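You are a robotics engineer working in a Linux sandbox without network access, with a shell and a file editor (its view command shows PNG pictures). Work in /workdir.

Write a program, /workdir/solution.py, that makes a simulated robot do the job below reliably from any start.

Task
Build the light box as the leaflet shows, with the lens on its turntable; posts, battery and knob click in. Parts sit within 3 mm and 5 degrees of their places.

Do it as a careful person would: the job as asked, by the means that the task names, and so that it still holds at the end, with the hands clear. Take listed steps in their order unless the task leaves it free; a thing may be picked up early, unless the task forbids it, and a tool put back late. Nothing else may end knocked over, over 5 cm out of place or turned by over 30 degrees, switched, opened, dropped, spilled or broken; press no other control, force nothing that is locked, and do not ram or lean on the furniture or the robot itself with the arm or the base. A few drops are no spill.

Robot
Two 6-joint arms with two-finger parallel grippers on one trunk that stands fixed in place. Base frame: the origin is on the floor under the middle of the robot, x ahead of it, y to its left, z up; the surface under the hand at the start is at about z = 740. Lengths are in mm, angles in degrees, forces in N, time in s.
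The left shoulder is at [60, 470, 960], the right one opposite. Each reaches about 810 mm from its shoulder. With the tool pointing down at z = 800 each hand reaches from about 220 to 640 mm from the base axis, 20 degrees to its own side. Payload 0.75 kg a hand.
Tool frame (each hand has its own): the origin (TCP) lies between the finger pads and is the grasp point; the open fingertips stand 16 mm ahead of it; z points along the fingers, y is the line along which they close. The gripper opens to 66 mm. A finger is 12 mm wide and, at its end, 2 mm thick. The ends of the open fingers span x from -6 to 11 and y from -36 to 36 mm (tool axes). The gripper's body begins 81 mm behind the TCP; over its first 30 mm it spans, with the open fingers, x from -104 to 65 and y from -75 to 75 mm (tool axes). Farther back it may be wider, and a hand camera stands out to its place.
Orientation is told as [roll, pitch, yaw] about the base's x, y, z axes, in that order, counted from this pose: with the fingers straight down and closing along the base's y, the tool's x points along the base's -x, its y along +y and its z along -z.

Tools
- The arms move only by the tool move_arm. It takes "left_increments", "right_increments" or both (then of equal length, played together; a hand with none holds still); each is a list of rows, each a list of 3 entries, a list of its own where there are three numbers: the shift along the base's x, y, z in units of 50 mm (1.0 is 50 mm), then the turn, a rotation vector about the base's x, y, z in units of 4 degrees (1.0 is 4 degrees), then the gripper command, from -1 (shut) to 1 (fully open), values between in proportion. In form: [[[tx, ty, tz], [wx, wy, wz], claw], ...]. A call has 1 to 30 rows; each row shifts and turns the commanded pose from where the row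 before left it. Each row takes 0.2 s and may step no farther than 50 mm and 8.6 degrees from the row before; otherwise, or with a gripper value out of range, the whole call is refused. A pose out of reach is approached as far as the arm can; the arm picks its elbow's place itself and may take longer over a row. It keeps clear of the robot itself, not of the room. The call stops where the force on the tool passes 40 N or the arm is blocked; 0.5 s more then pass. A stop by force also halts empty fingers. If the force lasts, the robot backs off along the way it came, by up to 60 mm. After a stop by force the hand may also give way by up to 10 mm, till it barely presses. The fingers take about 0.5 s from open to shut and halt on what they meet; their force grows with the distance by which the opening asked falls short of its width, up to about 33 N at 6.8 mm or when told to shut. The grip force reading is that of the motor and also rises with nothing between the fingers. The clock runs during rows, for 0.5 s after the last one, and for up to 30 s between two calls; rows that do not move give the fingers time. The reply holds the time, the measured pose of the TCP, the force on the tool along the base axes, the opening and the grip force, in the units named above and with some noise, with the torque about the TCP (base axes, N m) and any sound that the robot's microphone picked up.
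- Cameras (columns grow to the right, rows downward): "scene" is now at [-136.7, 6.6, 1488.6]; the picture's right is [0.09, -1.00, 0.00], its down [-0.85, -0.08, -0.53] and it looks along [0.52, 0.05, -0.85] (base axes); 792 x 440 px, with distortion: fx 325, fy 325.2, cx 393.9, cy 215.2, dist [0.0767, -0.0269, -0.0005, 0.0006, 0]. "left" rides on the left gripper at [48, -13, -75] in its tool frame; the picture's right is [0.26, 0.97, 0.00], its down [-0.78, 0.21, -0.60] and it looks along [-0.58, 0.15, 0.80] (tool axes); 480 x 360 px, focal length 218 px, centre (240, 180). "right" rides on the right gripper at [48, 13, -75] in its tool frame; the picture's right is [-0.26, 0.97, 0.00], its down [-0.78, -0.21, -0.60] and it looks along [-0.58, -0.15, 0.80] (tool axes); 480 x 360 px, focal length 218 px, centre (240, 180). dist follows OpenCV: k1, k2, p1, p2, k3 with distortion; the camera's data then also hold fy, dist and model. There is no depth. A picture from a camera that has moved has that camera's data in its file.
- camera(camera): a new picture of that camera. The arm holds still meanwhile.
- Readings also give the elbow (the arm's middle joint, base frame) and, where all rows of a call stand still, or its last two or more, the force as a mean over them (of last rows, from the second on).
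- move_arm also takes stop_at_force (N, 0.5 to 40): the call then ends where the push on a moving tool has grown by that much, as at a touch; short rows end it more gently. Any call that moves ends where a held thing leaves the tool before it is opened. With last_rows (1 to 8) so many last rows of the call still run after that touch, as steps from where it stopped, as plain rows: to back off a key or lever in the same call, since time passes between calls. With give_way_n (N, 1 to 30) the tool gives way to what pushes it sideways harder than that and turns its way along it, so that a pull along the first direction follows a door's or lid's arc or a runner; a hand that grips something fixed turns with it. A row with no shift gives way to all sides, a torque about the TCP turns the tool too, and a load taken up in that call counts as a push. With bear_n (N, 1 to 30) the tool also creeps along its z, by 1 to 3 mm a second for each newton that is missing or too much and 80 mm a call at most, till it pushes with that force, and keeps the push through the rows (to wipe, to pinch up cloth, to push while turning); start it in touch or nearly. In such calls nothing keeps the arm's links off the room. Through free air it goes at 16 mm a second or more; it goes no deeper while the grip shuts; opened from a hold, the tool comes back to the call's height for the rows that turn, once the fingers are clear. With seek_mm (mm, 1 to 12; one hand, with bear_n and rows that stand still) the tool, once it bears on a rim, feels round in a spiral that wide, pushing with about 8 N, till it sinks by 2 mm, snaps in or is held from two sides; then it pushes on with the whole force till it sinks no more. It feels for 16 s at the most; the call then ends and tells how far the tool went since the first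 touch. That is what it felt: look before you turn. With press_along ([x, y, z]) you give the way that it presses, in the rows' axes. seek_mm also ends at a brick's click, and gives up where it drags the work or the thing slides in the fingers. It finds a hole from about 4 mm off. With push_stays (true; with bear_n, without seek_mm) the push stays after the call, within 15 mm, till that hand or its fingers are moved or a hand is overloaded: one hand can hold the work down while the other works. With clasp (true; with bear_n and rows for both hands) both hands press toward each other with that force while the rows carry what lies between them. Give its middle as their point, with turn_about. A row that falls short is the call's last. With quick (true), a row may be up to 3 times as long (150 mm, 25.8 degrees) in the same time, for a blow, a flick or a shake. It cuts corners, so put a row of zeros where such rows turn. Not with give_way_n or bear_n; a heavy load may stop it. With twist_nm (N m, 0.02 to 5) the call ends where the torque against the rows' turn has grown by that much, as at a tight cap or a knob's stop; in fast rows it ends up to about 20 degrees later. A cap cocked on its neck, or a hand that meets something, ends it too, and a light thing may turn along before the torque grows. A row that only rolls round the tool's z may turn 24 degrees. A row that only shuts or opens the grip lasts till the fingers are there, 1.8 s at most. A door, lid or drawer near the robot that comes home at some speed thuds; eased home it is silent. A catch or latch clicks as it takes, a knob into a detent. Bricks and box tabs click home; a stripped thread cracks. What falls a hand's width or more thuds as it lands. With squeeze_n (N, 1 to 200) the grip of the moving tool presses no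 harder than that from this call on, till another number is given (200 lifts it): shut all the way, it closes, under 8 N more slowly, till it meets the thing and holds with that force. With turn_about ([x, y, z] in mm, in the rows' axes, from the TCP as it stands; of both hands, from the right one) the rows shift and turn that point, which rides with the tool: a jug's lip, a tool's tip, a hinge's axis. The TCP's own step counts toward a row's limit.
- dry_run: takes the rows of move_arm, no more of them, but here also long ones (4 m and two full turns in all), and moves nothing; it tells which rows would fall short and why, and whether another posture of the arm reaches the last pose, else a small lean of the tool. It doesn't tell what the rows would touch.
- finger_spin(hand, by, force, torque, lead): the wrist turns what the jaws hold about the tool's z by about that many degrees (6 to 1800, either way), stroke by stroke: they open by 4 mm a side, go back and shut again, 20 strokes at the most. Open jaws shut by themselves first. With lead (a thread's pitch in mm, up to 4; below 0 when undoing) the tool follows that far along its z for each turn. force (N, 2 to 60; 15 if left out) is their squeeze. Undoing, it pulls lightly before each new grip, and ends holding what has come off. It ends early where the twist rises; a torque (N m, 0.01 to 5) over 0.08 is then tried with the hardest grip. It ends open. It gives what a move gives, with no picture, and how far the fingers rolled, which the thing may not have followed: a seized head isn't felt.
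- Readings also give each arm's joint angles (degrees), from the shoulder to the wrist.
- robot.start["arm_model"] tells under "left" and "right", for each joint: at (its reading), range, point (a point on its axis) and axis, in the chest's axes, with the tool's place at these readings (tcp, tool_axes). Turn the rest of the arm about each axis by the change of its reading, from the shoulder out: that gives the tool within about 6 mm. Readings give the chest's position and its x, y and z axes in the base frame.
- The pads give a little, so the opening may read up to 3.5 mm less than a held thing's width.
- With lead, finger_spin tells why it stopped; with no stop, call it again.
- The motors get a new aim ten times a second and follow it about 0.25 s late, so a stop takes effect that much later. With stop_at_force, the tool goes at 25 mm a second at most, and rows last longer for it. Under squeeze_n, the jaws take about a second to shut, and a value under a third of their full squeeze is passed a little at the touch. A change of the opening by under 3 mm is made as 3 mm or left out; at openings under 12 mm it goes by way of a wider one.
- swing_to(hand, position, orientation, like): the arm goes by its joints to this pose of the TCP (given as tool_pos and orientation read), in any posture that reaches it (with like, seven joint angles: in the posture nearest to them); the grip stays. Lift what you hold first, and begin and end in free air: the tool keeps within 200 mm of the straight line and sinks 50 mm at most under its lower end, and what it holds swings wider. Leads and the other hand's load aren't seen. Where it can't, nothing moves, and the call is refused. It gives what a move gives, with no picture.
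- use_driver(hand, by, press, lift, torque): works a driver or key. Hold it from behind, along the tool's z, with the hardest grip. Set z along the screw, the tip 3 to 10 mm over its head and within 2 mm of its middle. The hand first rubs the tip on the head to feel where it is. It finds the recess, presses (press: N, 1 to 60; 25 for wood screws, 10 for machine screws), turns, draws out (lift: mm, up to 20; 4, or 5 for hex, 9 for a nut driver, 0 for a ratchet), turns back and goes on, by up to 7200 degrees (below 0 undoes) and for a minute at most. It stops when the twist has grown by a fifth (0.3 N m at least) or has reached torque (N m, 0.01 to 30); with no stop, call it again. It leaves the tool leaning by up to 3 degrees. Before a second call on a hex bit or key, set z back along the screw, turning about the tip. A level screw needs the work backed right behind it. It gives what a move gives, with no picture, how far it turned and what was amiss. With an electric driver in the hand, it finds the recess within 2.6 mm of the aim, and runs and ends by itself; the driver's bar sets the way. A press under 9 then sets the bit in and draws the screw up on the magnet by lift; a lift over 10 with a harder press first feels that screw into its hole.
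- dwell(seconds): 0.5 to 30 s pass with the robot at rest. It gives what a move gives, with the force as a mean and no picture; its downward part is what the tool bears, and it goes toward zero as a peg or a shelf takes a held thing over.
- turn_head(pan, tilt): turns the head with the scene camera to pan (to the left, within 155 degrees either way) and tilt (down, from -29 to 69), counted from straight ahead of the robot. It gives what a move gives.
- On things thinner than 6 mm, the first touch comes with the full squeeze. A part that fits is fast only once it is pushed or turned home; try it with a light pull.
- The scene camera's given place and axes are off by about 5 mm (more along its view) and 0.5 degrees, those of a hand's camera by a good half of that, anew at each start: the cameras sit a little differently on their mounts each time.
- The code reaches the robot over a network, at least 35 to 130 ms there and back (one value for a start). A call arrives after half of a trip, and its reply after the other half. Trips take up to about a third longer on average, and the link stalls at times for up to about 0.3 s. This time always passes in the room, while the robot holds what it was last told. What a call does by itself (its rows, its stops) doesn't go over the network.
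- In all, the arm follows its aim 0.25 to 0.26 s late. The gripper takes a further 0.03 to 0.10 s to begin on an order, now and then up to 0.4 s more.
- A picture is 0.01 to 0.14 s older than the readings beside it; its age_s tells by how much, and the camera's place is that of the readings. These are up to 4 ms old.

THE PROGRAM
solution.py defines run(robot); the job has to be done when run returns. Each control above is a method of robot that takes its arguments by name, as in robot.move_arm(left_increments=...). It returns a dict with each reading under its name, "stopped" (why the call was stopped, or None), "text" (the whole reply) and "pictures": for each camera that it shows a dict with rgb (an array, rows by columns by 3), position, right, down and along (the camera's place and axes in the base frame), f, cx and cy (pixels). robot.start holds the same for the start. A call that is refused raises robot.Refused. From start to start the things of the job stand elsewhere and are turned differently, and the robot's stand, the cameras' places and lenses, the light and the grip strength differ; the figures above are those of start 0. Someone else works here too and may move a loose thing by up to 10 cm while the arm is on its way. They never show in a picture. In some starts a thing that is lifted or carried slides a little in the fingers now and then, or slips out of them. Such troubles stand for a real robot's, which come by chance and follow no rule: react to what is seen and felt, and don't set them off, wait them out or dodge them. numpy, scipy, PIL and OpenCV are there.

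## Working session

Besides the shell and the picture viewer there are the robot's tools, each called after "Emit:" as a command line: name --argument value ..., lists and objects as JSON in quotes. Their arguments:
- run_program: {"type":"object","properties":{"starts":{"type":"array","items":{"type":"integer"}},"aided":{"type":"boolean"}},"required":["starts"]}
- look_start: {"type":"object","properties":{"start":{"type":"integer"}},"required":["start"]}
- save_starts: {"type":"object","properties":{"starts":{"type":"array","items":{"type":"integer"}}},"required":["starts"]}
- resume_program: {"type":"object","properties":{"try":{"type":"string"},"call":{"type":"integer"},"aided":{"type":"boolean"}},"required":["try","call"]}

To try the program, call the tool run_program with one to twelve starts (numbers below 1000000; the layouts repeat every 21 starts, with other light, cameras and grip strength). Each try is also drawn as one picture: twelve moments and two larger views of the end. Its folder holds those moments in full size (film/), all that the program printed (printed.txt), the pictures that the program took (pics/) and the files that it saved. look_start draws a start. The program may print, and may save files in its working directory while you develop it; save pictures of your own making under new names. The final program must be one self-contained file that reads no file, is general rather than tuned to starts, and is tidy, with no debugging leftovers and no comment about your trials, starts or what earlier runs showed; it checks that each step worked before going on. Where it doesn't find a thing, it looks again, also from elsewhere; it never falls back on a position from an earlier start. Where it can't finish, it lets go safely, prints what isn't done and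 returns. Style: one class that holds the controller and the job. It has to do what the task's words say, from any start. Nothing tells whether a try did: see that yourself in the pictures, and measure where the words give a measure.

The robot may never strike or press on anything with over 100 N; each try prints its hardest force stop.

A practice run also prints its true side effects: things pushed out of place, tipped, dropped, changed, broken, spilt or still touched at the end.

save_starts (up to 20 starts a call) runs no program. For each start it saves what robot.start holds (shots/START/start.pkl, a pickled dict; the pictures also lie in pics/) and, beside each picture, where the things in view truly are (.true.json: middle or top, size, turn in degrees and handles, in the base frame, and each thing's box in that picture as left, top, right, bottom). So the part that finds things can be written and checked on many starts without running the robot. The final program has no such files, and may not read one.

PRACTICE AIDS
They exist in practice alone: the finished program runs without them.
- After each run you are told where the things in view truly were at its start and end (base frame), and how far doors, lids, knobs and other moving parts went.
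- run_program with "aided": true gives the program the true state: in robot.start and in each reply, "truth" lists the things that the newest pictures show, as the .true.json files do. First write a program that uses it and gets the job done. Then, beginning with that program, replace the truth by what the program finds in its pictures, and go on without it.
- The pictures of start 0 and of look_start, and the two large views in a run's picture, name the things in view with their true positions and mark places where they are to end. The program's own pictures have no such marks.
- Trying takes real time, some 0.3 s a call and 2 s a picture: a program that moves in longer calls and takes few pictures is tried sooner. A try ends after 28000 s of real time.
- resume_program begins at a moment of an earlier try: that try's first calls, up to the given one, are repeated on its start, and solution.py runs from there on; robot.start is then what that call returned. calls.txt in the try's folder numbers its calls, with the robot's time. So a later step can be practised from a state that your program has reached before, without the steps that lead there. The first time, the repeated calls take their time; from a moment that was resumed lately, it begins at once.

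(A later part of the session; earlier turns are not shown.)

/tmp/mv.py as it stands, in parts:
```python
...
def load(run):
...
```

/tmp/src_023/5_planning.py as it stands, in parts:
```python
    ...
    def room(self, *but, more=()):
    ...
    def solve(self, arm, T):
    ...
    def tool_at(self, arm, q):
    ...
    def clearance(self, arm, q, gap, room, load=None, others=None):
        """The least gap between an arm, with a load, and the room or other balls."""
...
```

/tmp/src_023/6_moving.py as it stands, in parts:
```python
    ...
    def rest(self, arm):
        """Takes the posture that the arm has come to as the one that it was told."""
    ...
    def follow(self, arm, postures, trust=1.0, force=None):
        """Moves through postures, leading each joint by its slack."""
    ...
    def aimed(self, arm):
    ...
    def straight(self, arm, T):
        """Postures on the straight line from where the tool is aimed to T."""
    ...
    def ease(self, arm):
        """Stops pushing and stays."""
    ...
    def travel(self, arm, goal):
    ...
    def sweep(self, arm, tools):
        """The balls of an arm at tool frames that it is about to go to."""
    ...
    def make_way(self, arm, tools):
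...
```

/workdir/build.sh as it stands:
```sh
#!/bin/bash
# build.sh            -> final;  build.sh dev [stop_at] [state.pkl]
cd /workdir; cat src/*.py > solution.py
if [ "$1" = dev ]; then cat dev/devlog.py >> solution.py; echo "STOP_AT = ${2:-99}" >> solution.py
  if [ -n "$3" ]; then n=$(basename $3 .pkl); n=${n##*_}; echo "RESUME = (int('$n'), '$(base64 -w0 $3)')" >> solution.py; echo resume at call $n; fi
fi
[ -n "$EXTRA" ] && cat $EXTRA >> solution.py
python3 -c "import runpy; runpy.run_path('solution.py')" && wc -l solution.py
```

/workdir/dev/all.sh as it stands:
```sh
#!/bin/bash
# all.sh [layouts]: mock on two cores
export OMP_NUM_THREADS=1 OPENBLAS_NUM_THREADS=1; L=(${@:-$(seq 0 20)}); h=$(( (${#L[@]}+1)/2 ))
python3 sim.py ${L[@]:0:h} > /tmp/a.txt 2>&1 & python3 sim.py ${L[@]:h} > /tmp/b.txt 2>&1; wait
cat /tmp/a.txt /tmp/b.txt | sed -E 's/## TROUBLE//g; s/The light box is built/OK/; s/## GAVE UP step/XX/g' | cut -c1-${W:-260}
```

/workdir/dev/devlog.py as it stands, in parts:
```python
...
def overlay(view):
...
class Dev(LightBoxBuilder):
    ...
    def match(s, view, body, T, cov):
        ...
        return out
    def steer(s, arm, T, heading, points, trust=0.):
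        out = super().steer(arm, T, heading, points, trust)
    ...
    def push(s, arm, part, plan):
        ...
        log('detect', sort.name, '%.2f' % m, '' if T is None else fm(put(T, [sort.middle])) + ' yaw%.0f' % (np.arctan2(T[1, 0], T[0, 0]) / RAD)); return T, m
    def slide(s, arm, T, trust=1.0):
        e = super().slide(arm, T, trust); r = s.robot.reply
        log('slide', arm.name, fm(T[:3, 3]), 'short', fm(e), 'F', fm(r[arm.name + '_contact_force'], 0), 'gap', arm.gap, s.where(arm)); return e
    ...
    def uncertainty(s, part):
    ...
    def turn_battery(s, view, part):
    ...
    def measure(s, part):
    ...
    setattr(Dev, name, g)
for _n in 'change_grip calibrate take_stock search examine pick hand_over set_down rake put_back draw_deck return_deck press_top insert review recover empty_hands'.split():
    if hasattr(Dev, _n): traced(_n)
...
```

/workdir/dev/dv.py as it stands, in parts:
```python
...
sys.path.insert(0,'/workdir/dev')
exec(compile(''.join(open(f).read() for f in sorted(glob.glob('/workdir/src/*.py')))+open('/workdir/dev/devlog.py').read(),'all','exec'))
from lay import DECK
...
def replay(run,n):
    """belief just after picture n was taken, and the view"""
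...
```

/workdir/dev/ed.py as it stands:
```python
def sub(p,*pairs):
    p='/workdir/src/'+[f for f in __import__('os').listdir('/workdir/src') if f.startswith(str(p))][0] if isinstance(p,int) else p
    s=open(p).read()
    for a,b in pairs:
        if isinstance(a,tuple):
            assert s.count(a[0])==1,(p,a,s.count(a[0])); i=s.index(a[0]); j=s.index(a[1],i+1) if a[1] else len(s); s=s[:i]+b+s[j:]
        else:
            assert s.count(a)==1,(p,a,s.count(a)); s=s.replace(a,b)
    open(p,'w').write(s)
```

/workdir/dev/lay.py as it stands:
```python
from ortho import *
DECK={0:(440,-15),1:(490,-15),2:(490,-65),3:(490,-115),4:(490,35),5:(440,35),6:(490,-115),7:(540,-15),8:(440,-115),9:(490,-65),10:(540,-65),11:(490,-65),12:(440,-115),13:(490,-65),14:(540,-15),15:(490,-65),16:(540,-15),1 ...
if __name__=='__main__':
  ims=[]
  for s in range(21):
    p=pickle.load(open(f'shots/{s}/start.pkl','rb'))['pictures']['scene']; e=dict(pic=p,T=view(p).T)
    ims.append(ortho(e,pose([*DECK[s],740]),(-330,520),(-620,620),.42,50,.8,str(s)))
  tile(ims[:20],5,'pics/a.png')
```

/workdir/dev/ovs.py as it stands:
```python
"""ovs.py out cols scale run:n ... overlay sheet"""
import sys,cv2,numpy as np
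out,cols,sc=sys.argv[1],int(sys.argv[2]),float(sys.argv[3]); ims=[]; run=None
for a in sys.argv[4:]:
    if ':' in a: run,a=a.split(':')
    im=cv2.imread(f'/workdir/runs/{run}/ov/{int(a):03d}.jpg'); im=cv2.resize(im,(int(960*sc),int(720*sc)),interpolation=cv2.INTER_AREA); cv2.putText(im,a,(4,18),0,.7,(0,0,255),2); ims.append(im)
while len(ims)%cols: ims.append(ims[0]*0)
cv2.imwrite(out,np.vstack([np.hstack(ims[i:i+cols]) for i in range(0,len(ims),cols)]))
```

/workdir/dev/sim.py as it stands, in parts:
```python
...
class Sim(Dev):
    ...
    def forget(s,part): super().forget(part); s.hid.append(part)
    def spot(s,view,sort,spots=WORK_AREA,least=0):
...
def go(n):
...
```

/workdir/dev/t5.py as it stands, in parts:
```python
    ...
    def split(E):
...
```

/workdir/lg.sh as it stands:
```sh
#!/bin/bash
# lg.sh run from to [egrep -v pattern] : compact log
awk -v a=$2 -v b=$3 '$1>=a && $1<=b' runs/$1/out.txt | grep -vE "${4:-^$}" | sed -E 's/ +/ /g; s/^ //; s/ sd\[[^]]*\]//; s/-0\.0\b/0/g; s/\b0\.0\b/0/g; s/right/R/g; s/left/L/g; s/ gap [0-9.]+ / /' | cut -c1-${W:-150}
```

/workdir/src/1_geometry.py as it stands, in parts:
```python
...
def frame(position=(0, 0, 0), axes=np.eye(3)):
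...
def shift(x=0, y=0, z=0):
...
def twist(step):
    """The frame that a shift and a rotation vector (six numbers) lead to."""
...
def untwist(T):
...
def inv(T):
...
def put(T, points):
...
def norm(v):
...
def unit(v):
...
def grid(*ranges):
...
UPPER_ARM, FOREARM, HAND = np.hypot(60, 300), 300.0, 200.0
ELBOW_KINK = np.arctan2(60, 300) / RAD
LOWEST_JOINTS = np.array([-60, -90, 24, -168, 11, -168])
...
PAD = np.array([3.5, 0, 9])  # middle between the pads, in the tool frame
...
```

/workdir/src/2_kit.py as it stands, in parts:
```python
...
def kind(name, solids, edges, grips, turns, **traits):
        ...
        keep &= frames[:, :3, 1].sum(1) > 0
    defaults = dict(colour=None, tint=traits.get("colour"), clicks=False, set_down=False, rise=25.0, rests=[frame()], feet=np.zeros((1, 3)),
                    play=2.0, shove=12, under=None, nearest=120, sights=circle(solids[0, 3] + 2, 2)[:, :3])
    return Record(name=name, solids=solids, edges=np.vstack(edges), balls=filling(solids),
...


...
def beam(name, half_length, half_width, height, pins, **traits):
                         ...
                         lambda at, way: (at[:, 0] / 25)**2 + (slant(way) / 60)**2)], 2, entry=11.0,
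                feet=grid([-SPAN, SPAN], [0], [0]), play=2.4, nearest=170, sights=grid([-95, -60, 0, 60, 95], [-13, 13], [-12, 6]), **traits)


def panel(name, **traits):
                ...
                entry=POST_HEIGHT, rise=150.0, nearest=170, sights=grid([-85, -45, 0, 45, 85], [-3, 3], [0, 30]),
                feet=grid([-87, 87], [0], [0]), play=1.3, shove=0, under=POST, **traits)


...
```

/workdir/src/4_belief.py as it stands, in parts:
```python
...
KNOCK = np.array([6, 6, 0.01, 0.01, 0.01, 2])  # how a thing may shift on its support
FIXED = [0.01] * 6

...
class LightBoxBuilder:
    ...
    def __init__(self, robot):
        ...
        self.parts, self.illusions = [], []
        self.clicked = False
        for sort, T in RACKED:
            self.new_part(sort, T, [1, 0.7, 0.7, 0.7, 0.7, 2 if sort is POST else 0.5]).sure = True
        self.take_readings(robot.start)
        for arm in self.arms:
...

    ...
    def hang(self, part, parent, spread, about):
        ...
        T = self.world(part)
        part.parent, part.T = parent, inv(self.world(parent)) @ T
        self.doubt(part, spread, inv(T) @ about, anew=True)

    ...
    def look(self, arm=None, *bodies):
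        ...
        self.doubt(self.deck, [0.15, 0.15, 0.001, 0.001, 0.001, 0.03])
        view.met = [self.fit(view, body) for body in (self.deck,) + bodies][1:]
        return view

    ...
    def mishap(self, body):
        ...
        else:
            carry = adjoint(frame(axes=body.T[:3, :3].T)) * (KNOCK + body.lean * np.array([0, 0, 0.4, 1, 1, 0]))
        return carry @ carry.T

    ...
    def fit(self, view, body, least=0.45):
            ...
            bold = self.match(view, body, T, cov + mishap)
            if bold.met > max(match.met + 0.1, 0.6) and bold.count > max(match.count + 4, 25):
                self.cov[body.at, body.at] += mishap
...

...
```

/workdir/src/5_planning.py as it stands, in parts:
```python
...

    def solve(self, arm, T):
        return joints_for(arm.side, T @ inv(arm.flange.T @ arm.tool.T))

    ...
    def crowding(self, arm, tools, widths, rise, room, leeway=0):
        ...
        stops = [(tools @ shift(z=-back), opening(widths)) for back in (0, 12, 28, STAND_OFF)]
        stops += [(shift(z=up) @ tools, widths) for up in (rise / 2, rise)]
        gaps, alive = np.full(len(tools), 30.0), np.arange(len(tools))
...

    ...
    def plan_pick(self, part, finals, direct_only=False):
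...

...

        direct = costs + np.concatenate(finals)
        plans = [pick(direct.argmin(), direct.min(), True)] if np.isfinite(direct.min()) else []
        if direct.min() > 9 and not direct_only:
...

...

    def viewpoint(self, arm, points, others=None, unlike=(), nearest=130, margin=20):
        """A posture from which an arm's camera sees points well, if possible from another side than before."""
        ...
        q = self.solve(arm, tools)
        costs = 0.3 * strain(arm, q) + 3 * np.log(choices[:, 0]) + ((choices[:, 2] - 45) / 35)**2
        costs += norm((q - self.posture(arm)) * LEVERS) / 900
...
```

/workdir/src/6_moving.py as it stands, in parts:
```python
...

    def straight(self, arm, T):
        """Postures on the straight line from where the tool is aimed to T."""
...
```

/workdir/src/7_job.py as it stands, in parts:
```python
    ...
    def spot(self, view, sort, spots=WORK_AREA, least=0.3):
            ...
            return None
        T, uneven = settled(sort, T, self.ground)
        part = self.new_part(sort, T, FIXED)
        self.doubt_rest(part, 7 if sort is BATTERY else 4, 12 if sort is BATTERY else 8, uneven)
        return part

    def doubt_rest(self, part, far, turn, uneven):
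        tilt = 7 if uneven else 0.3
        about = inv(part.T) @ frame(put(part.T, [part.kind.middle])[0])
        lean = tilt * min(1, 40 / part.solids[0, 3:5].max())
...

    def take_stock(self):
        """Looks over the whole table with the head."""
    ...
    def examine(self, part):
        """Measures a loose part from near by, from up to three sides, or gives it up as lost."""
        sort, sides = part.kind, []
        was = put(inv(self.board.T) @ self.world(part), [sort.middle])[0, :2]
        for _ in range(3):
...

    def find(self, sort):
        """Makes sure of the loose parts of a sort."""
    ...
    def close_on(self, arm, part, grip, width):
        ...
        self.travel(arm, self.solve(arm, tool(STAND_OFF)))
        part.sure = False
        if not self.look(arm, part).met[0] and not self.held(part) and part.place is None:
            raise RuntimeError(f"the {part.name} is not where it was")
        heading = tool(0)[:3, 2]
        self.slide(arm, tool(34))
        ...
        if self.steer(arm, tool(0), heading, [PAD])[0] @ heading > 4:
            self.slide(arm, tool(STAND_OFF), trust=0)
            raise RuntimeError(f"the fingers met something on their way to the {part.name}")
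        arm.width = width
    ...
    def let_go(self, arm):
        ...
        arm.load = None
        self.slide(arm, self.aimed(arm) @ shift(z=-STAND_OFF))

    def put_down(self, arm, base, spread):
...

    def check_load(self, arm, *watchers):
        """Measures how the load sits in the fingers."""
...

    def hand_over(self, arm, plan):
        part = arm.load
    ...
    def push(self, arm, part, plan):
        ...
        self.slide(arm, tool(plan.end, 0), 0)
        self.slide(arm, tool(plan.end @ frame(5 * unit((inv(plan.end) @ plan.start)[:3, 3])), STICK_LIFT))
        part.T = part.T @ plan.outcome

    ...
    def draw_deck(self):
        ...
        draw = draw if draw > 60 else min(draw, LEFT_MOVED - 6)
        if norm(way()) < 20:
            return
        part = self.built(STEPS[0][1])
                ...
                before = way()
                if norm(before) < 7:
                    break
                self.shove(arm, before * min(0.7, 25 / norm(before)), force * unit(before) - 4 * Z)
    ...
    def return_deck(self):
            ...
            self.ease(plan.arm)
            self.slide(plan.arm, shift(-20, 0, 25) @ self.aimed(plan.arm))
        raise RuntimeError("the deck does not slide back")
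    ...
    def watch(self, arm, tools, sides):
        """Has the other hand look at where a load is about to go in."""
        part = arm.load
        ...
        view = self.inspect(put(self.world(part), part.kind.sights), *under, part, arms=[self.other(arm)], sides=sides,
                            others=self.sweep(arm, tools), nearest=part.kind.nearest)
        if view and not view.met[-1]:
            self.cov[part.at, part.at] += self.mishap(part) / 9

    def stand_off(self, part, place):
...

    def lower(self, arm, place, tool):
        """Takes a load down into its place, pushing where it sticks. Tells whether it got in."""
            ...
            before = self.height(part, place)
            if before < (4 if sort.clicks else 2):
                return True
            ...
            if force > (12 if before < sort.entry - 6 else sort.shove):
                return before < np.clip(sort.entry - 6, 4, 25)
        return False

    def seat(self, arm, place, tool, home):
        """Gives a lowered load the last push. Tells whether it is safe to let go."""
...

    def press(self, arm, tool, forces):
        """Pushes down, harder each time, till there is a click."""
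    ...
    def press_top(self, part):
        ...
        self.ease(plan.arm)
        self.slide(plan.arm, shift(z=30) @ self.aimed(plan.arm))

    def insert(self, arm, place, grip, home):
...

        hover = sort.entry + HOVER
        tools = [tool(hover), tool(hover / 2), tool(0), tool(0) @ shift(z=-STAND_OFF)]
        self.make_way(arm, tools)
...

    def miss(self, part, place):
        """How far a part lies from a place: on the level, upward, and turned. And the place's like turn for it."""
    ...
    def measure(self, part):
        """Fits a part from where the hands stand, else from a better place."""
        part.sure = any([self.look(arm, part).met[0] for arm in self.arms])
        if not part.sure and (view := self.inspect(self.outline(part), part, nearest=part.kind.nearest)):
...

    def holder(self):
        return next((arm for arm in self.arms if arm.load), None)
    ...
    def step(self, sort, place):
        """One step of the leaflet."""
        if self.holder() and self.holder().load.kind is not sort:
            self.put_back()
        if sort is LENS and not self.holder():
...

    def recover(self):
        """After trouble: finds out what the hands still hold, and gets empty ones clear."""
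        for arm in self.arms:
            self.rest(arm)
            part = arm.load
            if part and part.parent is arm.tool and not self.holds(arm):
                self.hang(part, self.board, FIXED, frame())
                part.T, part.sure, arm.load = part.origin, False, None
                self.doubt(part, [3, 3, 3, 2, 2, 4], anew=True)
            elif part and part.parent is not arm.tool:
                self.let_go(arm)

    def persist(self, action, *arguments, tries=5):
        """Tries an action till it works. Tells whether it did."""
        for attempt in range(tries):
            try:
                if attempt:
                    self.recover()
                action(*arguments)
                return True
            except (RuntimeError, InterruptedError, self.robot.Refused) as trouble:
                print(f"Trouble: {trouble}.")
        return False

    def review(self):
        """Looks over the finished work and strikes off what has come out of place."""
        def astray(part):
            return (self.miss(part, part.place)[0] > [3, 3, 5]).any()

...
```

```bash
cd /workdir/dev; OMP_NUM_THREADS=1 python3 - <<'E'
from dv import *
ims=[]
for n in (948,950,956,964,1017,1029):
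    b,v=replay('023_start100',n); b.mask_fingers(v)
    for p in b.nodes: p.lean=0; p.tint=p.kind.tint if hasattr(p,'kind') else None
    b.fit(v,b.deck); v.dots=[]; p=b.holder().load; b.fit(v,p,0.01)
    px=v.dots[-1][0]; im=overlay(v); c=(np.array([960,720])-(px.max(0)+px.min(0))).astype(int)
    im=cv2.getRectSubPix(np.ascontiguousarray(im),(640,400),tuple(map(float,c))); cv2.putText(im,str(n),(4,18),0,.7,(0,0,255),2); ims.append(im)
cv2.imwrite('/tmp/o.png',np.vstack([np.hstack(ims[i:i+2]) for i in (0,2,4)]))
E
```

```text
fit left deck n35 met0.63 chi0 [-0.4 -0.3 0.1 -0.0 0.0 -0.1] sd[0.61 0.29 0.72 0.13 0.14 0.15] 
fit left rail n81 met0.72 chi0 [0.1 -0.2 -0.5 -0.0 0.1 -0.0] sd[0.78 0.35 0.65 0.43 0.26 0.17] 
fit left deck n43 met0.66 BOLD(0.40) chi2 [-2.5 1.6 0.7 -0.1 0.1 -1.6] sd[0.47 0.43 0.73 0.15 0.15 0.29] 
fit left rail n72 met0.71 BOLD(0.61) chi1 [-2.1 -1.4 -2.8 -0.5 0.8 -0.2] sd[0.38 0.44 0.97 0.60 0.53 0.25] 
fit left deck n47 met0.62 chi0 [-0.0 0.1 0.1 -0.0 0.0 0.0] sd[0.29 0.28 0.46 0.09 0.08 0.17] 
fit left rail n77 met0.67 chi2 [-0.5 -0.3 -2.0 -0.1 1.8 -0.0] sd[0.28 0.30 0.77 0.44 0.45 0.20] 
fit left deck n47 met0.65 chi0 [0.1 -0.0 0.1 -0.0 0.0 0.0] sd[0.26 0.22 0.41 0.09 0.07 0.15] 
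fit left rail n79 met0.69 chi7 [-0.9 0.3 -3.8 -0.1 4.1 0.2] sd[0.25 0.31 0.82 0.48 0.48 0.21] 
fit left rail n111 met0.44 chi0 [-0.1 -0.0 -0.0 -0.2 -0.0 -0.0] sd[0.37 0.43 0.15 0.44 0.08 0.16] 
fit left rail n101 met0.62 chi1 [0.0 -0.4 0.5 -0.0 -1.0 -0.3] sd[0.49 0.98 0.37 0.79 0.37 0.96] 
```

View /tmp/o.png

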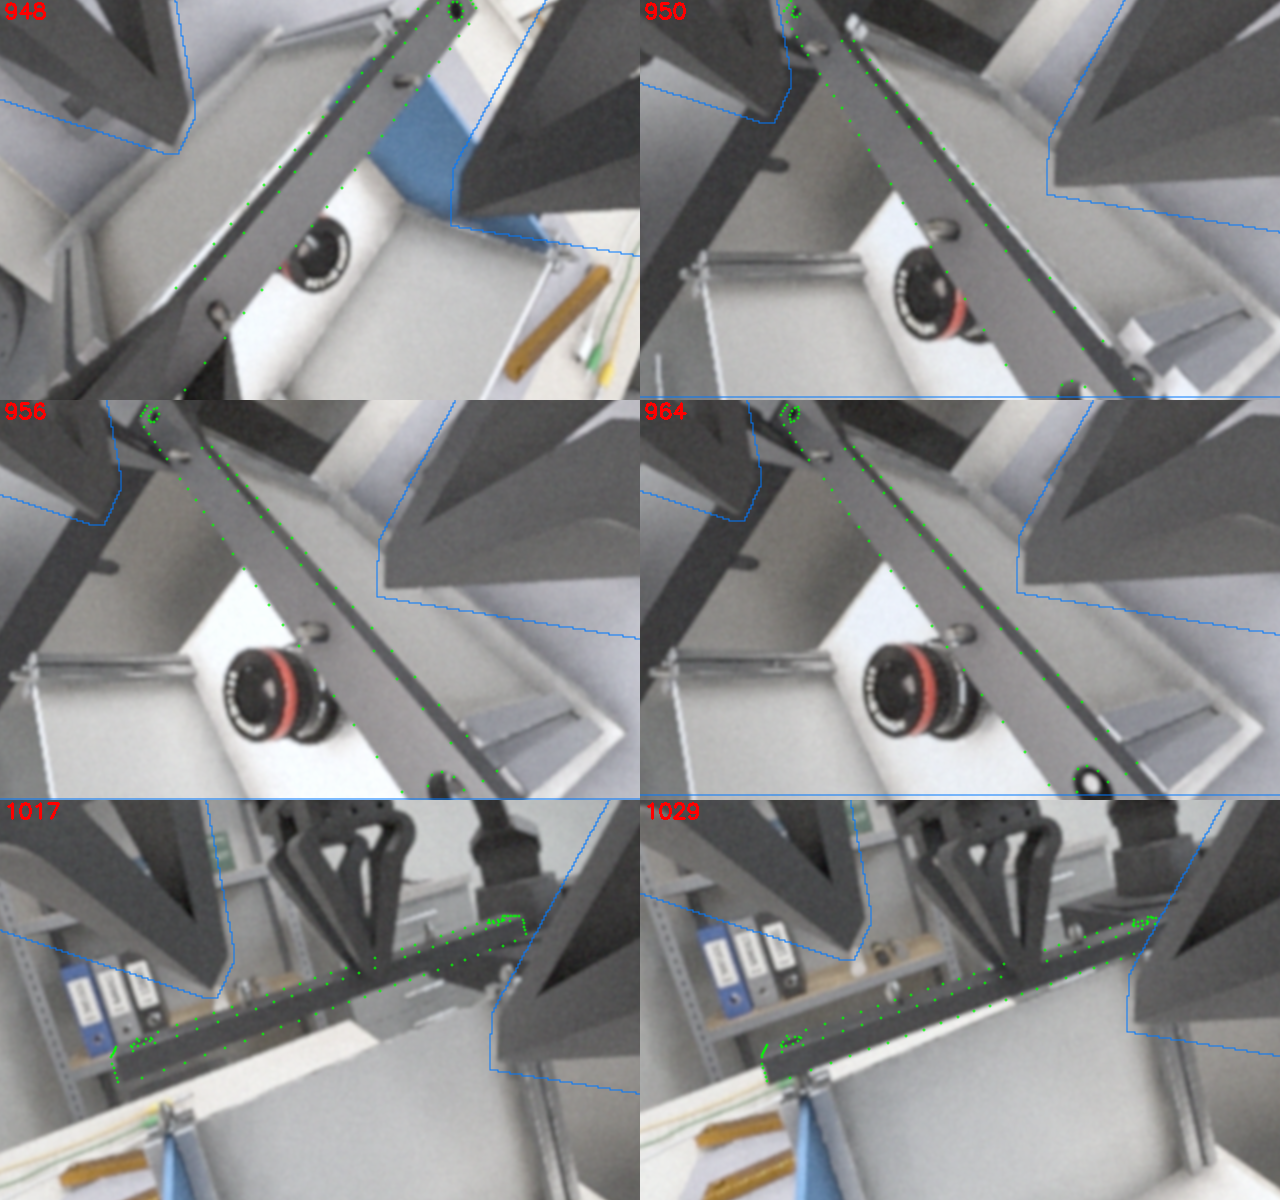

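```bash
cd /workdir; python3 - <<'E'
import re,glob,numpy as np
rows=[];posts=[]
for f in sorted(glob.glob('runs/023_*/out.txt')):
    st=-1
    for l in open(f):
        if '=====' in l: st=int(l.split()[3])
        m=re.search(r'fit (left|right) (deck|post) n(\d+) met([\d.]+)( REJECT)?( BOLD\(([\d.]+)\))? chi(\d+) \[(.*?)\]',l)
        if m: (rows if m[2]=='deck' else posts).append((st,int(m[3]),float(m[4]),float(m[7]) if m[6] else -1,int(m[8]),np.linalg.norm(np.array(m[9].split(),float)[:3]),int(f.split('start')[1].split('/')[0]),int(l.split()[0])))
R=np.array(rows);P=np.array(posts)
for nm,A in (('deck',R),('post',P)):
  for lo,hi in ((-1,3),(4,7),(8,10),(11,12),(13,14)):
    a=A[(A[:,0]>=lo)&(A[:,0]<=hi)]
    if len(a): print(nm,lo,hi,len(a),'n',np.percentile(a[:,1],[10,50,90]),'met',np.percentile(a[:,2],[2,5,10,25,50]).round(2),'bold',(a[:,3]>=0).sum(),'chi>12',(a[:,4]>12).sum())
b=R[(R[:,3]>=0)&(R[:,0]>=4)]
print(' | '.join('s%d %d:%d n%d %.2f>%.2f d%.1f'%(r[0],r[6],r[7],r[1],r[3],r[2],r[5]) for r in b))
E
```

```text
deck -1 3 807 n [ 36.   98.  191.8] met [0.73 0.8  0.84 0.9  0.96] bold 8 chi>12 3
deck 4 7 298 n [ 28.   72.5 123. ] met [0.76 0.83 0.86 0.9  0.94] bold 0 chi>12 0
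deck 8 10 1325 n [20. 42. 85.] met [0.31 0.45 0.7  0.86 0.96] bold 26 chi>12 3
deck 11 12 155 n [15. 34. 78.] met [0.38 0.41 0.46 0.81 0.92] bold 5 chi>12 0
deck 13 14 75 n [16.4 37.  48.6] met [0.84 0.89 0.92 0.95 1.  ] bold 0 chi>12 0
post -1 3 151 n [ 49.  89. 163.] met [0.62 0.68 0.72 0.78 0.85] bold 4 chi>12 3
post 4 7 374 n [ 62.  108.5 154.7] met [0.59 0.66 0.7  0.76 0.83] bold 11 chi>12 8
post 8 10 1172 n [ 27.1 101.  171. ] met [0.38 0.52 0.59 0.69 0.79] bold 0 chi>12 7
post 11 12 117 n [ 28.6  70.  130.6] met [0.31 0.38 0.44 0.54 0.7 ] bold 0 chi>12 1
s11 100:950 n43 0.40>0.66 d3.0 | s9 104:462 n46 0.78>0.91 d0.9 | s10 104:519 n77 0.83>0.97 d0.3 | s10 104:530 n29 0.71>0.84 d10.2 | s10 104:884 n31 0.74>0.92 d1.9 | s8 85:421 n29 0.47>0.97 d3.1 | s8 85:471 n64 0.66>1.00 d1.3 | s9 85:575 n48 0.81>0.94 d1.4 | s10 85:765 n30 0.61>0.92 d13.3 | s9 86:525 n51 0.86>0.98 d1.0 | s9 86:571 n29 0.67>0.97 d1.8 | s10 86:617 n90 0.23>0.77 d7.7 | s9 88:540 n44 0.66>0.91 d0.2 | s9 88:798 n42 0.49>0.66 d2.3 | s8 89:325 n78 0.67>0.81 d2.8 | s9 89:592 n61 0.43>0.62 d1.6 | s10 89:914 n19 0.00>0.78 d13.4 | s10 89:929 n58 0.35>0.80 d13.8 | s11 89:1081 n85 0.55>0.66 d14.4 | s11 91:833 n44 0.71>0.89 d1.2 | s11 91:835 n45 0.69>0.91 d1.1 | s11 91:901 n46 0.55>0.89 d0.9 | s10 92:617 n33 0.06>0.95 d3.7 | s10 92:627 n39 0.22>0.67 d21.4 | s8 95:425 n68 0.31>0.90 d3.0 | s8 97:528 n57 0.15>0.89 d4.2 | s9 97:581 n32 0.77>1.00 d2.2 | s9 97:706 n31 0.78>0.97 d2.7 | s8 99:472 n128 0.47>0.91 d4.0 | s8 99:527 n70 0.66>0.97 d1.2 | s8 99:563 n29 0.86>1.00 d1.0
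```

```bash
cd /workdir; python3 dev/ovs.py /tmp/o.png 2 0.8 023_start100:948 950; W=140 ./lg.sh 023_start100 948 950
```

```text
948 1706 fit L deck n35 met0.63 chi0 [-0.4 -0.3 0.1 0 0 -0.1] 
948 1706 fit L post n80 met0.62 chi1 [0.8 0.1 0.3 0 0 0.1] err[-0.6 -0.7 0.1] t0
948 1706 fit L post n116 met0.78 chi2 [-0.4 0.6 0.1 0 0 0.3] err[0.6 0.7 0.2] t0
948 1706 fit L post n37 met0.71 chi0 [-0.1 0 0.2 0 0 0] err[-0.9 1.0 0.2] t0
948 1706 fit L post n121 met0.57 chi5 [-0.3 0.2 -0.3 0 0 0.1] err[1.0 -1.0 0.1] t0
948 1706 fit L rail n117 met0.74 chi0 [0.2 -0.1 -0.5 -0.1 0.1 -0.1] err[1.5 -1.2 -7.5] t0
948 1706 uncertainty 0.85
948 1706 way L [23 47 41 44 92 155] 2
950 1712 fit L deck n43 met0.66 BOLD(0.40) chi2 [-2.5 1.6 0.7 -0.1 0.1 -1.6] 
950 1712 fit L post UNSEEN
950 1712 fit L post n122 met0.30 REJECT chi0 [-0.1 0 0.1 0 0 0.1] err[0.6 0.7 0.2] t0
950 1712 fit L post n135 met0.37 REJECT chi2 [1.2 -1.1 1.0 -0.1 0 0.4] err[-0.9 1.0 0.2] t0
950 1712 fit L post n109 met0.73 chi1 [-0.1 0.2 0 -0.1 -0.1 0] err[0.9 -1.0 0.1] t0
950 1712 fit L rail n112 met0.61 chi3 [-1.2 -0.3 -0.1 -0.3 -0.1 0.2] err[0.3 -3.0 -7.6] t0
950 1712 uncertainty 0.76
```

View /tmp/o.png

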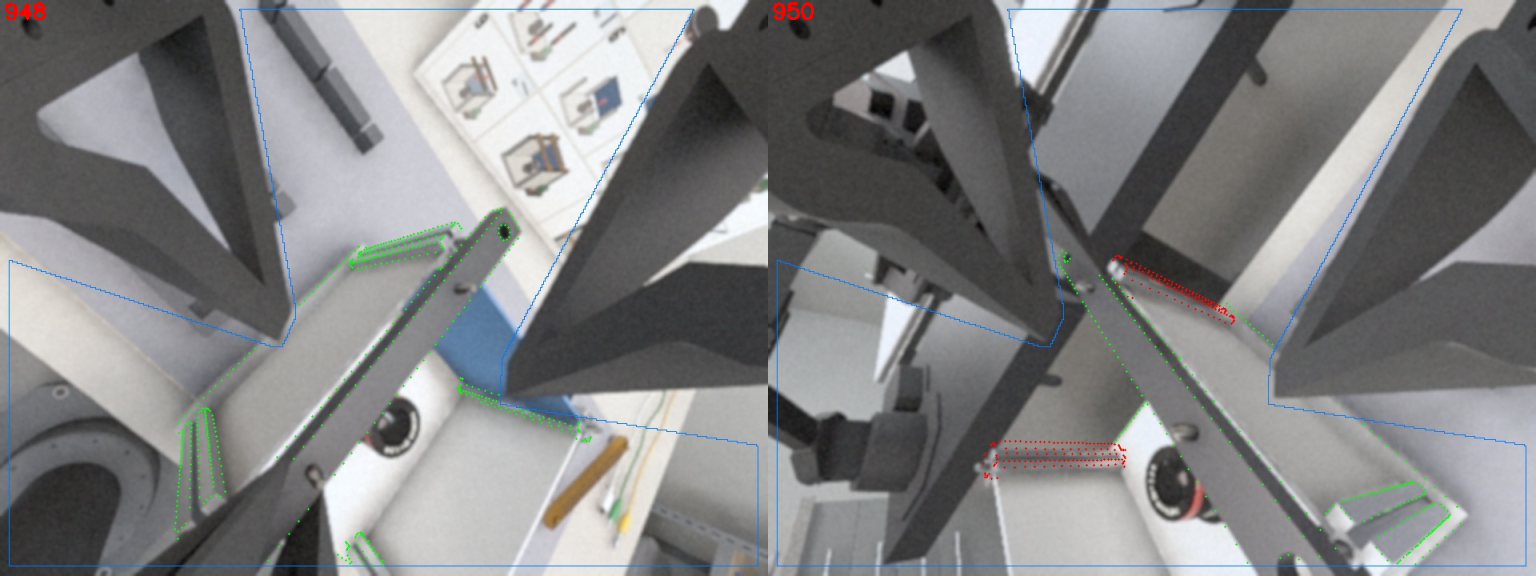

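```bash
cd /workdir/dev; python3 - <<'E'
from ed import sub
sub(2,("clicks=False, set_down=False,","clicks=False, grooved=False, set_down=False,"),
 ("under=None, nearest=120, sights","under=None, nearest=120, slope=45, sights"),
 ("play=2.4, nearest=170, sights=grid([-95, -60, 0, 60, 95], [-13, 13], [-12, 6]), **traits)","play=2.4, nearest=170, slope=30,\n                sights=grid([-105, -95, -50, 50, 95, 105], [-13, 13], [-12, 6]), **traits)"),
 ("play=1.3, shove=0, under=POST","play=1.3, shove=0, grooved=True, under=POST"))
sub(4,("        self.clicked = False\n        for sort, T in RACKED:\n            self.new_part(sort, T, [1, 0.7, 0.7, 0.7, 0.7, 2 if sort is POST else 0.5]).sure = True\n",
 "        self.clicked, self.setbacks = False, 0\n        for sort, T in RACKED:\n            part = self.new_part(sort, T, [1, 0.7, 0.7, 0.7, 0.7, 2 if sort is POST else 0.5])\n            part.sure = part.fast = True\n"),
 ("part.parent, part.T = parent, inv(self.world(parent)) @ T\n","part.parent, part.T, part.fast, part.lean = parent, inv(self.world(parent)) @ T, False, 0\n"),
 ("        view.met = [self.fit(view, body) for body in (self.deck,) + bodies][1:]\n","        self.fit(view, self.deck, 0.55)\n        view.met = [self.fit(view, body) for body in bodies]\n"),
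 ("if bold.met > max(match.met + 0.1, 0.6) and","if bold.met > max(match.met + 0.1, 0.85 if body is self.deck else 0.6) and"))
sub(5,('''    def solve(self, arm, T):
        return joints_for(arm.side, T @ inv(arm.flange.T @ arm.tool.T))''','''    def solve(self, arm, T, *longest):
        return joints_for(arm.side, T @ inv(arm.flange.T @ arm.tool.T), *longest)'''),
 ("for up in (rise / 2, rise)]","for up in (0, rise / 4, rise / 2, rise)]"),
 ("        direct = costs + np.concatenate(finals)\n","        costs += self.random.uniform(0, self.setbacks, len(costs))\n        direct = costs + np.concatenate(finals)\n"),
 ("unlike=(), nearest=130, margin=20):","unlike=(), nearest=130, slope=45, margin=20):"),
 ("((choices[:, 2] - 45) / 35)**2","1.7 * (choices[:, 2] / slope - 1)**2"))
sub(6,(("    def straight(","    def steer("),'''    def straight(self, arm, T, leeway=1.5):
        """Postures on the straight line from where the tool is aimed to T, or within a leeway of it."""
        start = self.aimed(arm)
        step = untwist(inv(start) @ T)
        tools = start @ twist(np.linspace(0, 1, 2 + int(norm(step) / 10))[1:, None] * step)
        q = self.solve(arm, tools, LONGEST_REACH)
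        lack = norm((tools - self.tool_at(arm, q))[:, :3, 3])
        if lack[-1] > leeway or not np.isfinite(strain(arm, q, 4)).all() or np.abs(q[-1] - arm.aim).max() > 90:
            raise RuntimeError(f"the {arm.name} arm can't go straight there")
        return q

    def slide(self, arm, T, trust=1.0, leeway=1.5):
        """Goes straight to T. Gives by how much the tool fell short, in the base frame."""
        self.follow(arm, self.straight(arm, T, leeway), trust)
        return T[:3, 3] - self.world(arm.tool)[:3, 3]

    def rise(self, arm, height):
        self.slide(arm, shift(z=height) @ self.aimed(arm), leeway=15)

'''))
sub(1,("ELBOW_KINK =","LONGEST_REACH = 603.0  # from the shoulder to the wrist, with the elbow still a little bent\nELBOW_KINK ="))
sub(7,(("        T, uneven = settled(","    def take_stock"),'''        T, uneven = settled(sort, T, self.ground)
        part = self.new_part(sort, T, FIXED)
        part.lean = uneven * 7 * min(1, 40 / part.solids[0, 3:5].max())
        spread = [7, 7, 0.4, 0.3, 0.3, 12] if sort is BATTERY else [4, 4, 0.4, 0.3, 0.3, 8 if len(sort.turns) < 9 else 0.1]
        self.doubt(part, spread + (len(sort.turns) < 9) * part.lean * LEAN, inv(T) @ frame(put(T, [sort.middle])[0]), anew=True)
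        return part

'''),
 (("        sort, sides = part.kind, []\n        was =","    def find(self"),'''        sort, sides, glimpsed = part.kind, [], False
        was = put(inv(self.board.T) @ self.world(part), [sort.middle])[0, :2]
        for least in (0.6, 0.55, 0.5):
            view = self.inspect(self.outline(part), sides=sides, nearest=110 + part.solids[0, 3:6].max() / 2)
            if view is None:
                break
            part.sure = part.parent is self.deck and self.fit(view, part, least) > 0
            if sort.colour and not part.sure:
                self.forget(part)
                found = self.spot(view, sort, was + grid(*[np.arange(-24, 25, 1.5)] * 2), 0.5)
                glimpsed |= found is not None
                found = found or self.spot(view, sort, was + grid(*[np.arange(-120, 121, 3)] * 2), 0.4)
                if found is None:
                    continue
                part = found
                if sort is BATTERY:
                    self.turn_battery(view, part)
            part.sure = part.sure or self.fit(view, part, least) > 0
            if part.sure:
                return
        self.forget(part)
        if not glimpsed or self.setbacks:
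            self.illusions.append((sort, was))

'''),
 ('''        part.sure = False
        if not self.look(arm, part).met[0] and not self.held(part) and part.place is None:
            raise RuntimeError(f"the {part.name} is not where it was")
''','''        part.sure, was = False, part.T[:3, 3]
        seen = self.look(arm, part).met[0] or self.setbacks > 1
        if part.parent is self.board and not part.fast and (not seen or norm(part.T[:3, 3] - was) > 6):
            raise RuntimeError(f"the {part.name} is not where it was")
        part.fast = False
'''),
 ("self.slide(arm, tool(STAND_OFF), trust=0)\n            raise","self.slide(arm, tool(STAND_OFF), 0, 15)\n            raise"),
 ("        self.slide(arm, self.aimed(arm) @ shift(z=-STAND_OFF))\n","        with suppress(RuntimeError):  # at the joints' limits the next route leads out\n            self.slide(arm, self.aimed(arm) @ shift(z=-STAND_OFF), leeway=15)\n"),
 (("    def check_load(","    def hand_over("),'''    def abandon(self, arm):
        """Opens a hand whose load sticks or has slipped out. The part will be looked for where it was taken from."""
        part = arm.load
        self.put_down(arm, self.board, FIXED)
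        part.T, part.sure, part.lean = part.origin, False, 8
        self.doubt(part, [3, 3, 3, 2, 2, 4], anew=True)

    def check_load(self, arm, *watchers):
        """Measures how the load sits in the fingers. Tells whether it was seen."""
        part = arm.load
        if not self.holds(arm):
            raise RuntimeError(f"the {part.name} has slipped out")
        self.doubt(part, SLIDE, inv(part.T) @ frame(PAD))
        return any([self.look(watcher, part).met[0] for watcher in watchers or [arm]])

    def pick(self, plan):
        arm, part = plan.arm, plan.part
        part.origin = inv(self.board.T) @ self.world(part)
        self.grasp(arm, part, plan.grip, plan.width)
        start = self.world(arm.tool)
        with suppress(InterruptedError, RuntimeError):
            self.rise(arm, part.kind.rise)
        if (self.world(arm.tool) - start)[2, 3] < part.kind.rise - 15:
            self.abandon(arm)
            raise RuntimeError(f"the {part.name} did not come up")
        self.check_load(arm)

'''),
 ("[:3, 3])), STICK_LIFT))\n","[:3, 3])), STICK_LIFT), leeway=15)\n"),
 ("        if norm(way()) < 20:\n","        if way()[0] > -20:\n"),
 ("                if norm(before) < 7:\n","                if before[0] > -12:\n"),
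 ("self.slide(plan.arm, shift(-20, 0, 25) @ self.aimed(plan.arm))","self.slide(plan.arm, shift(-20, 0, 25) @ self.aimed(plan.arm), leeway=15)"),
 ('''where a load is about to go in."""''','''where a load is about to go in. Tells whether it was seen."""'''),
 ('''others=self.sweep(arm, tools), nearest=part.kind.nearest)
        if view and not view.met[-1]:
            self.cov[part.at, part.at] += self.mishap(part) / 9
''','''others=self.sweep(arm, tools), nearest=part.kind.nearest, slope=part.kind.slope)
        if view and not view.met[-1]:
            self.cov[part.at, part.at] += self.mishap(part) / 9
        return bool(view and view.met[-1])
'''),
 ("    def lower(self, arm, place, tool):","    def lower(self, arm, place, tool, home):"),
 ("if before < (4 if sort.clicks else 2):","if before < (4 if sort.clicks or sort.grooved else 2):"),
 ("return before < np.clip(sort.entry - 6, 4, 25)","return before < np.clip(sort.entry - 6, 4, 70 if home else 10)"),
 (("    def seat(","    def press(self"),'''    def seat(self, arm, place, tool, home, watch):
        """Gives a lowered load the last push. Tells whether it is safe to let go."""
        part, sort = arm.load, arm.load.kind
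        if sort.clicks and home:
            self.press(arm, tool(1), (14, 22, 29))
        elif not sort.grooved and self.height(part, place) < 4:
            self.steer(arm, tool(-2), -Z, put(part.T, sort.feet))
        if self.clicked or sort.grooved:
            return True
        self.ease(arm)
        seen = self.check_load(arm, self.other(arm)) or watch() or len(sort.feet) == 1
        aside = np.abs(self.stand_off(part, place)[:, :2]).max()
        return seen and aside < sort.play + 3 * (sort.entry > 0) and self.height(part, place) < max(sort.entry - 5, 3)

'''),
 ("        self.slide(plan.arm, shift(z=30) @ self.aimed(plan.arm))\n","        self.rise(plan.arm, 30)\n"),
 (("        hover = sort.entry + HOVER\n        tools = [tool(hover)","    def miss("),'''        def watch():
            return self.watch(arm, tools, sides)

        hover = sort.entry + HOVER
        tools = [tool(hover), tool(hover / 2), tool(0), tool(0) @ shift(z=-STAND_OFF)]
        self.make_way(arm, tools)
        self.travel(arm, self.solve(arm, tool(hover)))
        self.check_load(arm)
        self.clicked, sides = False, [unit(self.world(part)[:3, 3] - self.world(arm.camera)[:3, 3])]
        for attempt in range(10 if sort.grooved else 5):
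            for views in range(3):
                if self.uncertainty(part) > sort.play / 3 or views == attempt % 2 == 0:
                    watch()
            self.line_up(arm, place @ turn, tool, watch)
            with suppress(InterruptedError):
                if self.lower(arm, place @ turn, tool, home) and self.seat(arm, place @ turn, tool, home, watch):
                    break
            if self.clicked:
                break
            self.ease(arm)
            self.rise(arm, hover - 2 - self.stand_off(part, place @ turn)[:, 2].min())
            self.doubt(self.deck, [0.7, 0.7, 0.01, 0.01, 0.01, 0.15])
            self.check_load(arm, arm, watcher)
        else:
            raise RuntimeError(f"the {sort.name} does not go in")
        self.put_down(arm, self.deck if home else self.board, [1.2, 1.2, 1.5, 0.8, 0.8, 1])
        if not home:
            part.T, part.fast = part.origin, True
        elif sort.entry:
            part.T = place @ turn

'''),
 (("        part.sure = any([self.look(arm, part)","    def holder("),'''        part.sure, sides = any([self.look(arm, part).met[0] for arm in self.arms]), []
        for _ in range(3):
            if not part.sure and (view := self.inspect(self.outline(part), part, sides=sides, nearest=part.kind.nearest, slope=part.kind.slope)):
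                part.sure = bool(view.met[0])

    def confirm(self, part, place):
        """Books a part that was let go as built in, if it is: it has clicked, has been felt to run down its grooves, or is
        seen in place. One that has not clicked yet is pressed home first."""
        sort = part.kind
        if sort.clicks and not self.clicked:
            self.measure(part)
            if (self.miss(part, place)[0] < [3, 7, 6]).all():
                self.press_top(part)
                self.doubt(part, [0.3, 0.3, 1.5, 0.3, 0.3, 0.3])
        if not (self.clicked or sort.grooved):
            self.measure(part)
        miss, exact = self.miss(part, place)
        if self.clicked or sort.grooved or sort.clicks and part.sure and (miss < [2, 0.8, 3]).all():
            part.T, part.fast = exact, True
            self.doubt(part, [0.2, 0.2, 0.2, 0.1, 0.1, 0.3], anew=True)
        elif sort.clicks or not part.sure or (miss > [min(1.5 + 0.4 * self.setbacks + sort.entry, 2.9), 2.9, 4]).any():
            raise RuntimeError(f"the {part.name} is not home")
        part.place = place

'''),
 ('''        if self.holder() and self.holder().load.kind is not sort:
''','''        if self.holder() and (self.holder().load.kind is not sort or sort.colour and self.setbacks % 3 == 2):
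'''),
 (("    def recover(","    def review("),'''    def recover(self):
        """After trouble: finds out what the hands still hold, and gets them clear."""
        for arm in self.arms:
            self.rest(arm)
            part = arm.load
            if part and part.parent is not arm.tool:
                self.let_go(arm)
            elif part and not self.holds(arm):
                self.abandon(arm)
            elif part:
                heights = np.arange(0, 161, 10)
                q = self.solve(arm, shift(z=heights) @ self.aimed(arm))
                if height := heights[(self.clearance(arm, q, arm.gap, self.room(part), part) > 3).argmax()]:
                    self.rise(arm, height)

    def persist(self, action, *arguments, tries=7):
        """Tries an action till it works. Tells whether it did."""
        for self.setbacks in range(tries):
            try:
                if self.setbacks:
                    self.recover()
                action(*arguments)
                return True
            except (RuntimeError, InterruptedError, self.robot.Refused) as trouble:
                print(f"Trouble: {trouble}.")
        return False

'''))
sub(4,("FIXED = [0.01] * 6","LEAN = np.array([0, 0, 0.4, 1, 1, 0])  # how it may lie across a step, for each degree\nFIXED = [0.01] * 6"),("body.lean * np.array([0, 0, 0.4, 1, 1, 0]))","body.lean * LEAN)"))
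sub('/workdir/dev/devlog.py',("def slide(s, arm, T, trust=1.0):\n        e = super().slide(arm, T, trust)","def slide(s, arm, T, trust=1.0, leeway=1.5):\n        e = super().slide(arm, T, trust, leeway)"),
 ("press_top insert review recover","press_top insert review abandon recover"))
E
cat sim.py | head -70
```

```text
"""kinematic dry run of the whole job: sim.py layouts..."""
from dv import *
import dv, mock
K={'turntable':TURNTABLE,'red ringed lens':LENS,'dimmer knob':KNOB,'lamp battery':BATTERY,'top rail':RAIL,'light bar':BAR}
class Fake:
    class Refused(Exception): pass
    def __init__(s,n):
        s.start=pickle.load(open(f'/workdir/shots/{n}/start.pkl','rb')); s.n=0; s.t=0; s.truth=None; s.reply=dict(s.start); s.b=None
    def turn_head(s,**k): pass
    def move_arm(s,**k):
        (name,rows),=k.items(); name=name.split('_')[0]; arm=[a for a in s.b.arms if a.name==name][0]
        assert len(rows)<=30
        for by,turn,claw in rows: assert norm(np.array(by))<=1 and norm(np.array(turn))*4<=8.6,(by,turn)
        s.n+=1; s.t+=.2*len(rows)+.6; s.pending=arm,claw
        return dict(s.reply,stopped=None)
class Sim(Dev):
    def take_readings(s,reply):
        if not hasattr(s.robot,'pending'): return super().take_readings(reply)
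    def send(s,arm,orders):
        if sys._getframe(1).f_code.co_name=='bear_down': s.clicked=True
        LightBoxBuilder.send(s,arm,orders); arm.read=arm.aim.copy(); arm.gap=max((arm.claw+1)*33,arm.width-.6 if arm.claw==-1 and sys._getframe(3).f_code.co_name!='bring_tips' else 0)
    def find_deck(s): s.board.T=s.deck.T=shift(*DECK[s.n%21],768)
    def take_picture(s,arm=None): s.robot.t+=.1; s.robot.pics+=1; return Record(arm=arm)
    def mask_fingers(s,view):
        if hasattr(view,'free'): super().mask_fingers(view)
    def fit(s,view,body,*a): s.cov[body.at]*=.2; s.cov[:,body.at]*=.2; return .9
    def uncertainty(s,part): return .4
    def turn_battery(s,v,p): pass
    def push(s,arm,part,plan):
        a=s.footing(part)[0]; super().push(arm,part,plan); b=s.footing(part)[0]; st=untwist(inv(a)@b)
        n=s.random.normal(size=6)*[.06*norm(st[:2]),.06*norm(st[:2]),0,0,0,.25*abs(st[5])+.15*norm(st[:2])]
        T=b@twist(n)@inv(b)@part.T
        if distance(put(s.board.T@shift(z=3)@T,skin(part.solids)),s.room(part,arm.load)).min()>0: part.T=T
    def forget(s,part): super().forget(part); s.hid.append(part)
    def spot(s,view,sort,spots=WORK_AREA,least=0):
        c=[p for p in s.hid if p.kind is sort and norm(spots-put(p.T,[sort.middle])[0,:2]).min()<5]
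        if not c: return None
        s.hid=[p for p in s.hid if p is not c[0]]; return s.new_part(sort,c[0].T,FIXED)
def go(n):
    r=Fake(n); r.pics=0; b=Sim(r); r.b=b; b.n=n; b.hid=[]; lines=[]
    dv.log=lambda *a: lines.append('%4d %5.0f '%(r.n,r.t)+' '*DEPTH[0]+' '.join(map(str,a))); dv.print=dv.log
    for t in mock.truths(n):
        k=K.get(t['name'])
        if k:
            T=shift(t['centre'][0]-DECK[n%21][0],t['centre'][1]-DECK[n%21][1],0)@spin(Z,t['yaw']+(90 if k is RAIL else -90 if k is BATTERY else 0))@k.rests[0]@frame(-k.middle)
            b.hid.append(Record(kind=k,T=settled(k,T,lambda p:top_of(BOARD_SOLIDS,p))[0]))
    if not any(p.kind is KNOB for p in b.hid): b.hid.append(Record(kind=KNOB,T=shift(*{4:(77,350),10:(175,272),19:(177,286)}[n%21],-20)))
    t=time.time(); dv.STOP_AT=int(os.environ.get('STOP',99))
    try: b.build()
    except SystemExit: pass
    except Exception: lines.append('EXC '+traceback.format_exc())
    open(f'/tmp/sim{n}.txt','w').write('\n'.join(lines)+'\n')
    import re
    o=''
    for l in lines:
        w=l.split()
        if '=====' in l: o+=' |'+w[3]
        elif '> pick' in l: o+=' '+w[4][4:].split('.')[0]
        elif '> insert' in l: o+=w[4][0]
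        elif '> hand_over' in l: o+='H'
        elif '> set_down' in l: o+='S'
        elif '> push' in l: o+='*'
        elif '> rake' in l: o+=' R'
        elif ' shove' in l: o+='~'
        elif '##' in l or 'EXC' in l: o+=' '+l[10:].strip()[-120:].replace('\n',' ')
    sys.stdout.write(f'{n} t{r.t:.0f} calls{r.n} pics{r.pics} cpu{time.time()-t:.0f}{o} {lines[-1][10:40]}\n'); sys.stdout.flush()
if __name__=='__main__':
    for a in sys.argv[1:]: go(int(a))
```

```bash
cd /workdir/dev; python3 - <<'E'
from ed import sub
sub(7,('''        for other, place in self.illusions:
            spots = spots[(norm(spots - place) > 30) | (other is not sort)]
''','''        spots = spots[sum((norm(spots - place) < 30 for other, place in self.illusions if other is sort), 0 * spots[:, 0]) < 2]
'''),('''        if not glimpsed or self.setbacks:
            self.illusions.append((sort, was))
''','''        self.illusions += [(sort, was)] * (1 if glimpsed else 2)
'''))
E
cd /workdir; ./build.sh dev; cd dev; time W=230 timeout 570 ./all.sh 2 7 10 14 16 19 0 20
```

```text
2364 solution.py
2 t947 calls452 pics165 cpu63 |0 1r |1~~ 0r |2 R 1*l R 0*r 3r |3 R 1*l 7S 3r |4 1r |5 1l |6 1l |7 1l |8 7Hr |9 7Hr |10 1l |11 7r |12 2r |13 3r |14 2r  OK.
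7 t903 calls419 pics152 cpu48 |0 1r |1~~~ 1r |2 R 1**l 8S 2r |3 14S 4r |4 1r |5 1l |6 1l |7 1l |8 |8 |8 |8 |8 |8 |8 XX |9 6Hr |10 1l |11 10Hl |12 2r |13 8r |14 2r~  Not done: backdrop.
10 t869 calls410 pics150 cpu44 |0 1r |1~~~ 0r |2 R 1*l 8S 2r |3 3r |4 1r |5 1l |6 1l |7 1l |8 10Hr |9 6Hr |10 2l |11 7r |12 2r |13 4r |14 2r~  OK.
14 t1159 calls516 pics186 cpu77 |0 1r |1~~~ 0r |2 R 1**l R 3***r 4r |3 R 1***l R 3**r 4r |4 1r |5 1l |6 1l |7 1l |8 |8 |8 |8 |8 |8 |8 XX |9 6Hr |10 1l |11 10Hl |12 2r |13 8r |14 2r~  Not done: backdrop.
16 t988 calls447 pics163 cpu59 |0 1r |1~~~ 1r |2 R 1***l 4r |3 R 3**r 14S 4r |4 1r |5 1l |6 1l |7 1l |8 |8 |8 |8 |8 |8 |8 XX |9 6Hr |10 1l |11 10Hl |12 2r |13 4r |14 2r~  Not done: backdrop.
19 t963 calls445 pics159 cpu51 |0 2r |1~~~ 0r |2 R 1*l 8S 2r |3 R 0*r 3r |4 1r |5 1l |6 1l |7 1l |8 10Hr |9 6Hr |10 2l |11 7r |12 2r |13 4r |14 2r~  OK.
0 t801 calls380 pics140 cpu43 |0 1r |1 0r |2 2r |3 R 1*l 8S 4r |4 1r |5 1l |6 1l |7 1l |8 7l |9 7Hr |10 1l |11 7r |12 2r |13 3r |14 2r  OK.
20 t774 calls368 pics137 cpu31 |0 1r |1~~ 0r |2 3r |3 3r |4 1r |5 1r |6 1r |7 1l |8 7Hr |9 7Hr |10 7Hr |11 2r |12 3r |13 2r |14 2r  OK.
real	3m52.472s
user	6m32.191s
sys	0m19.971s
```

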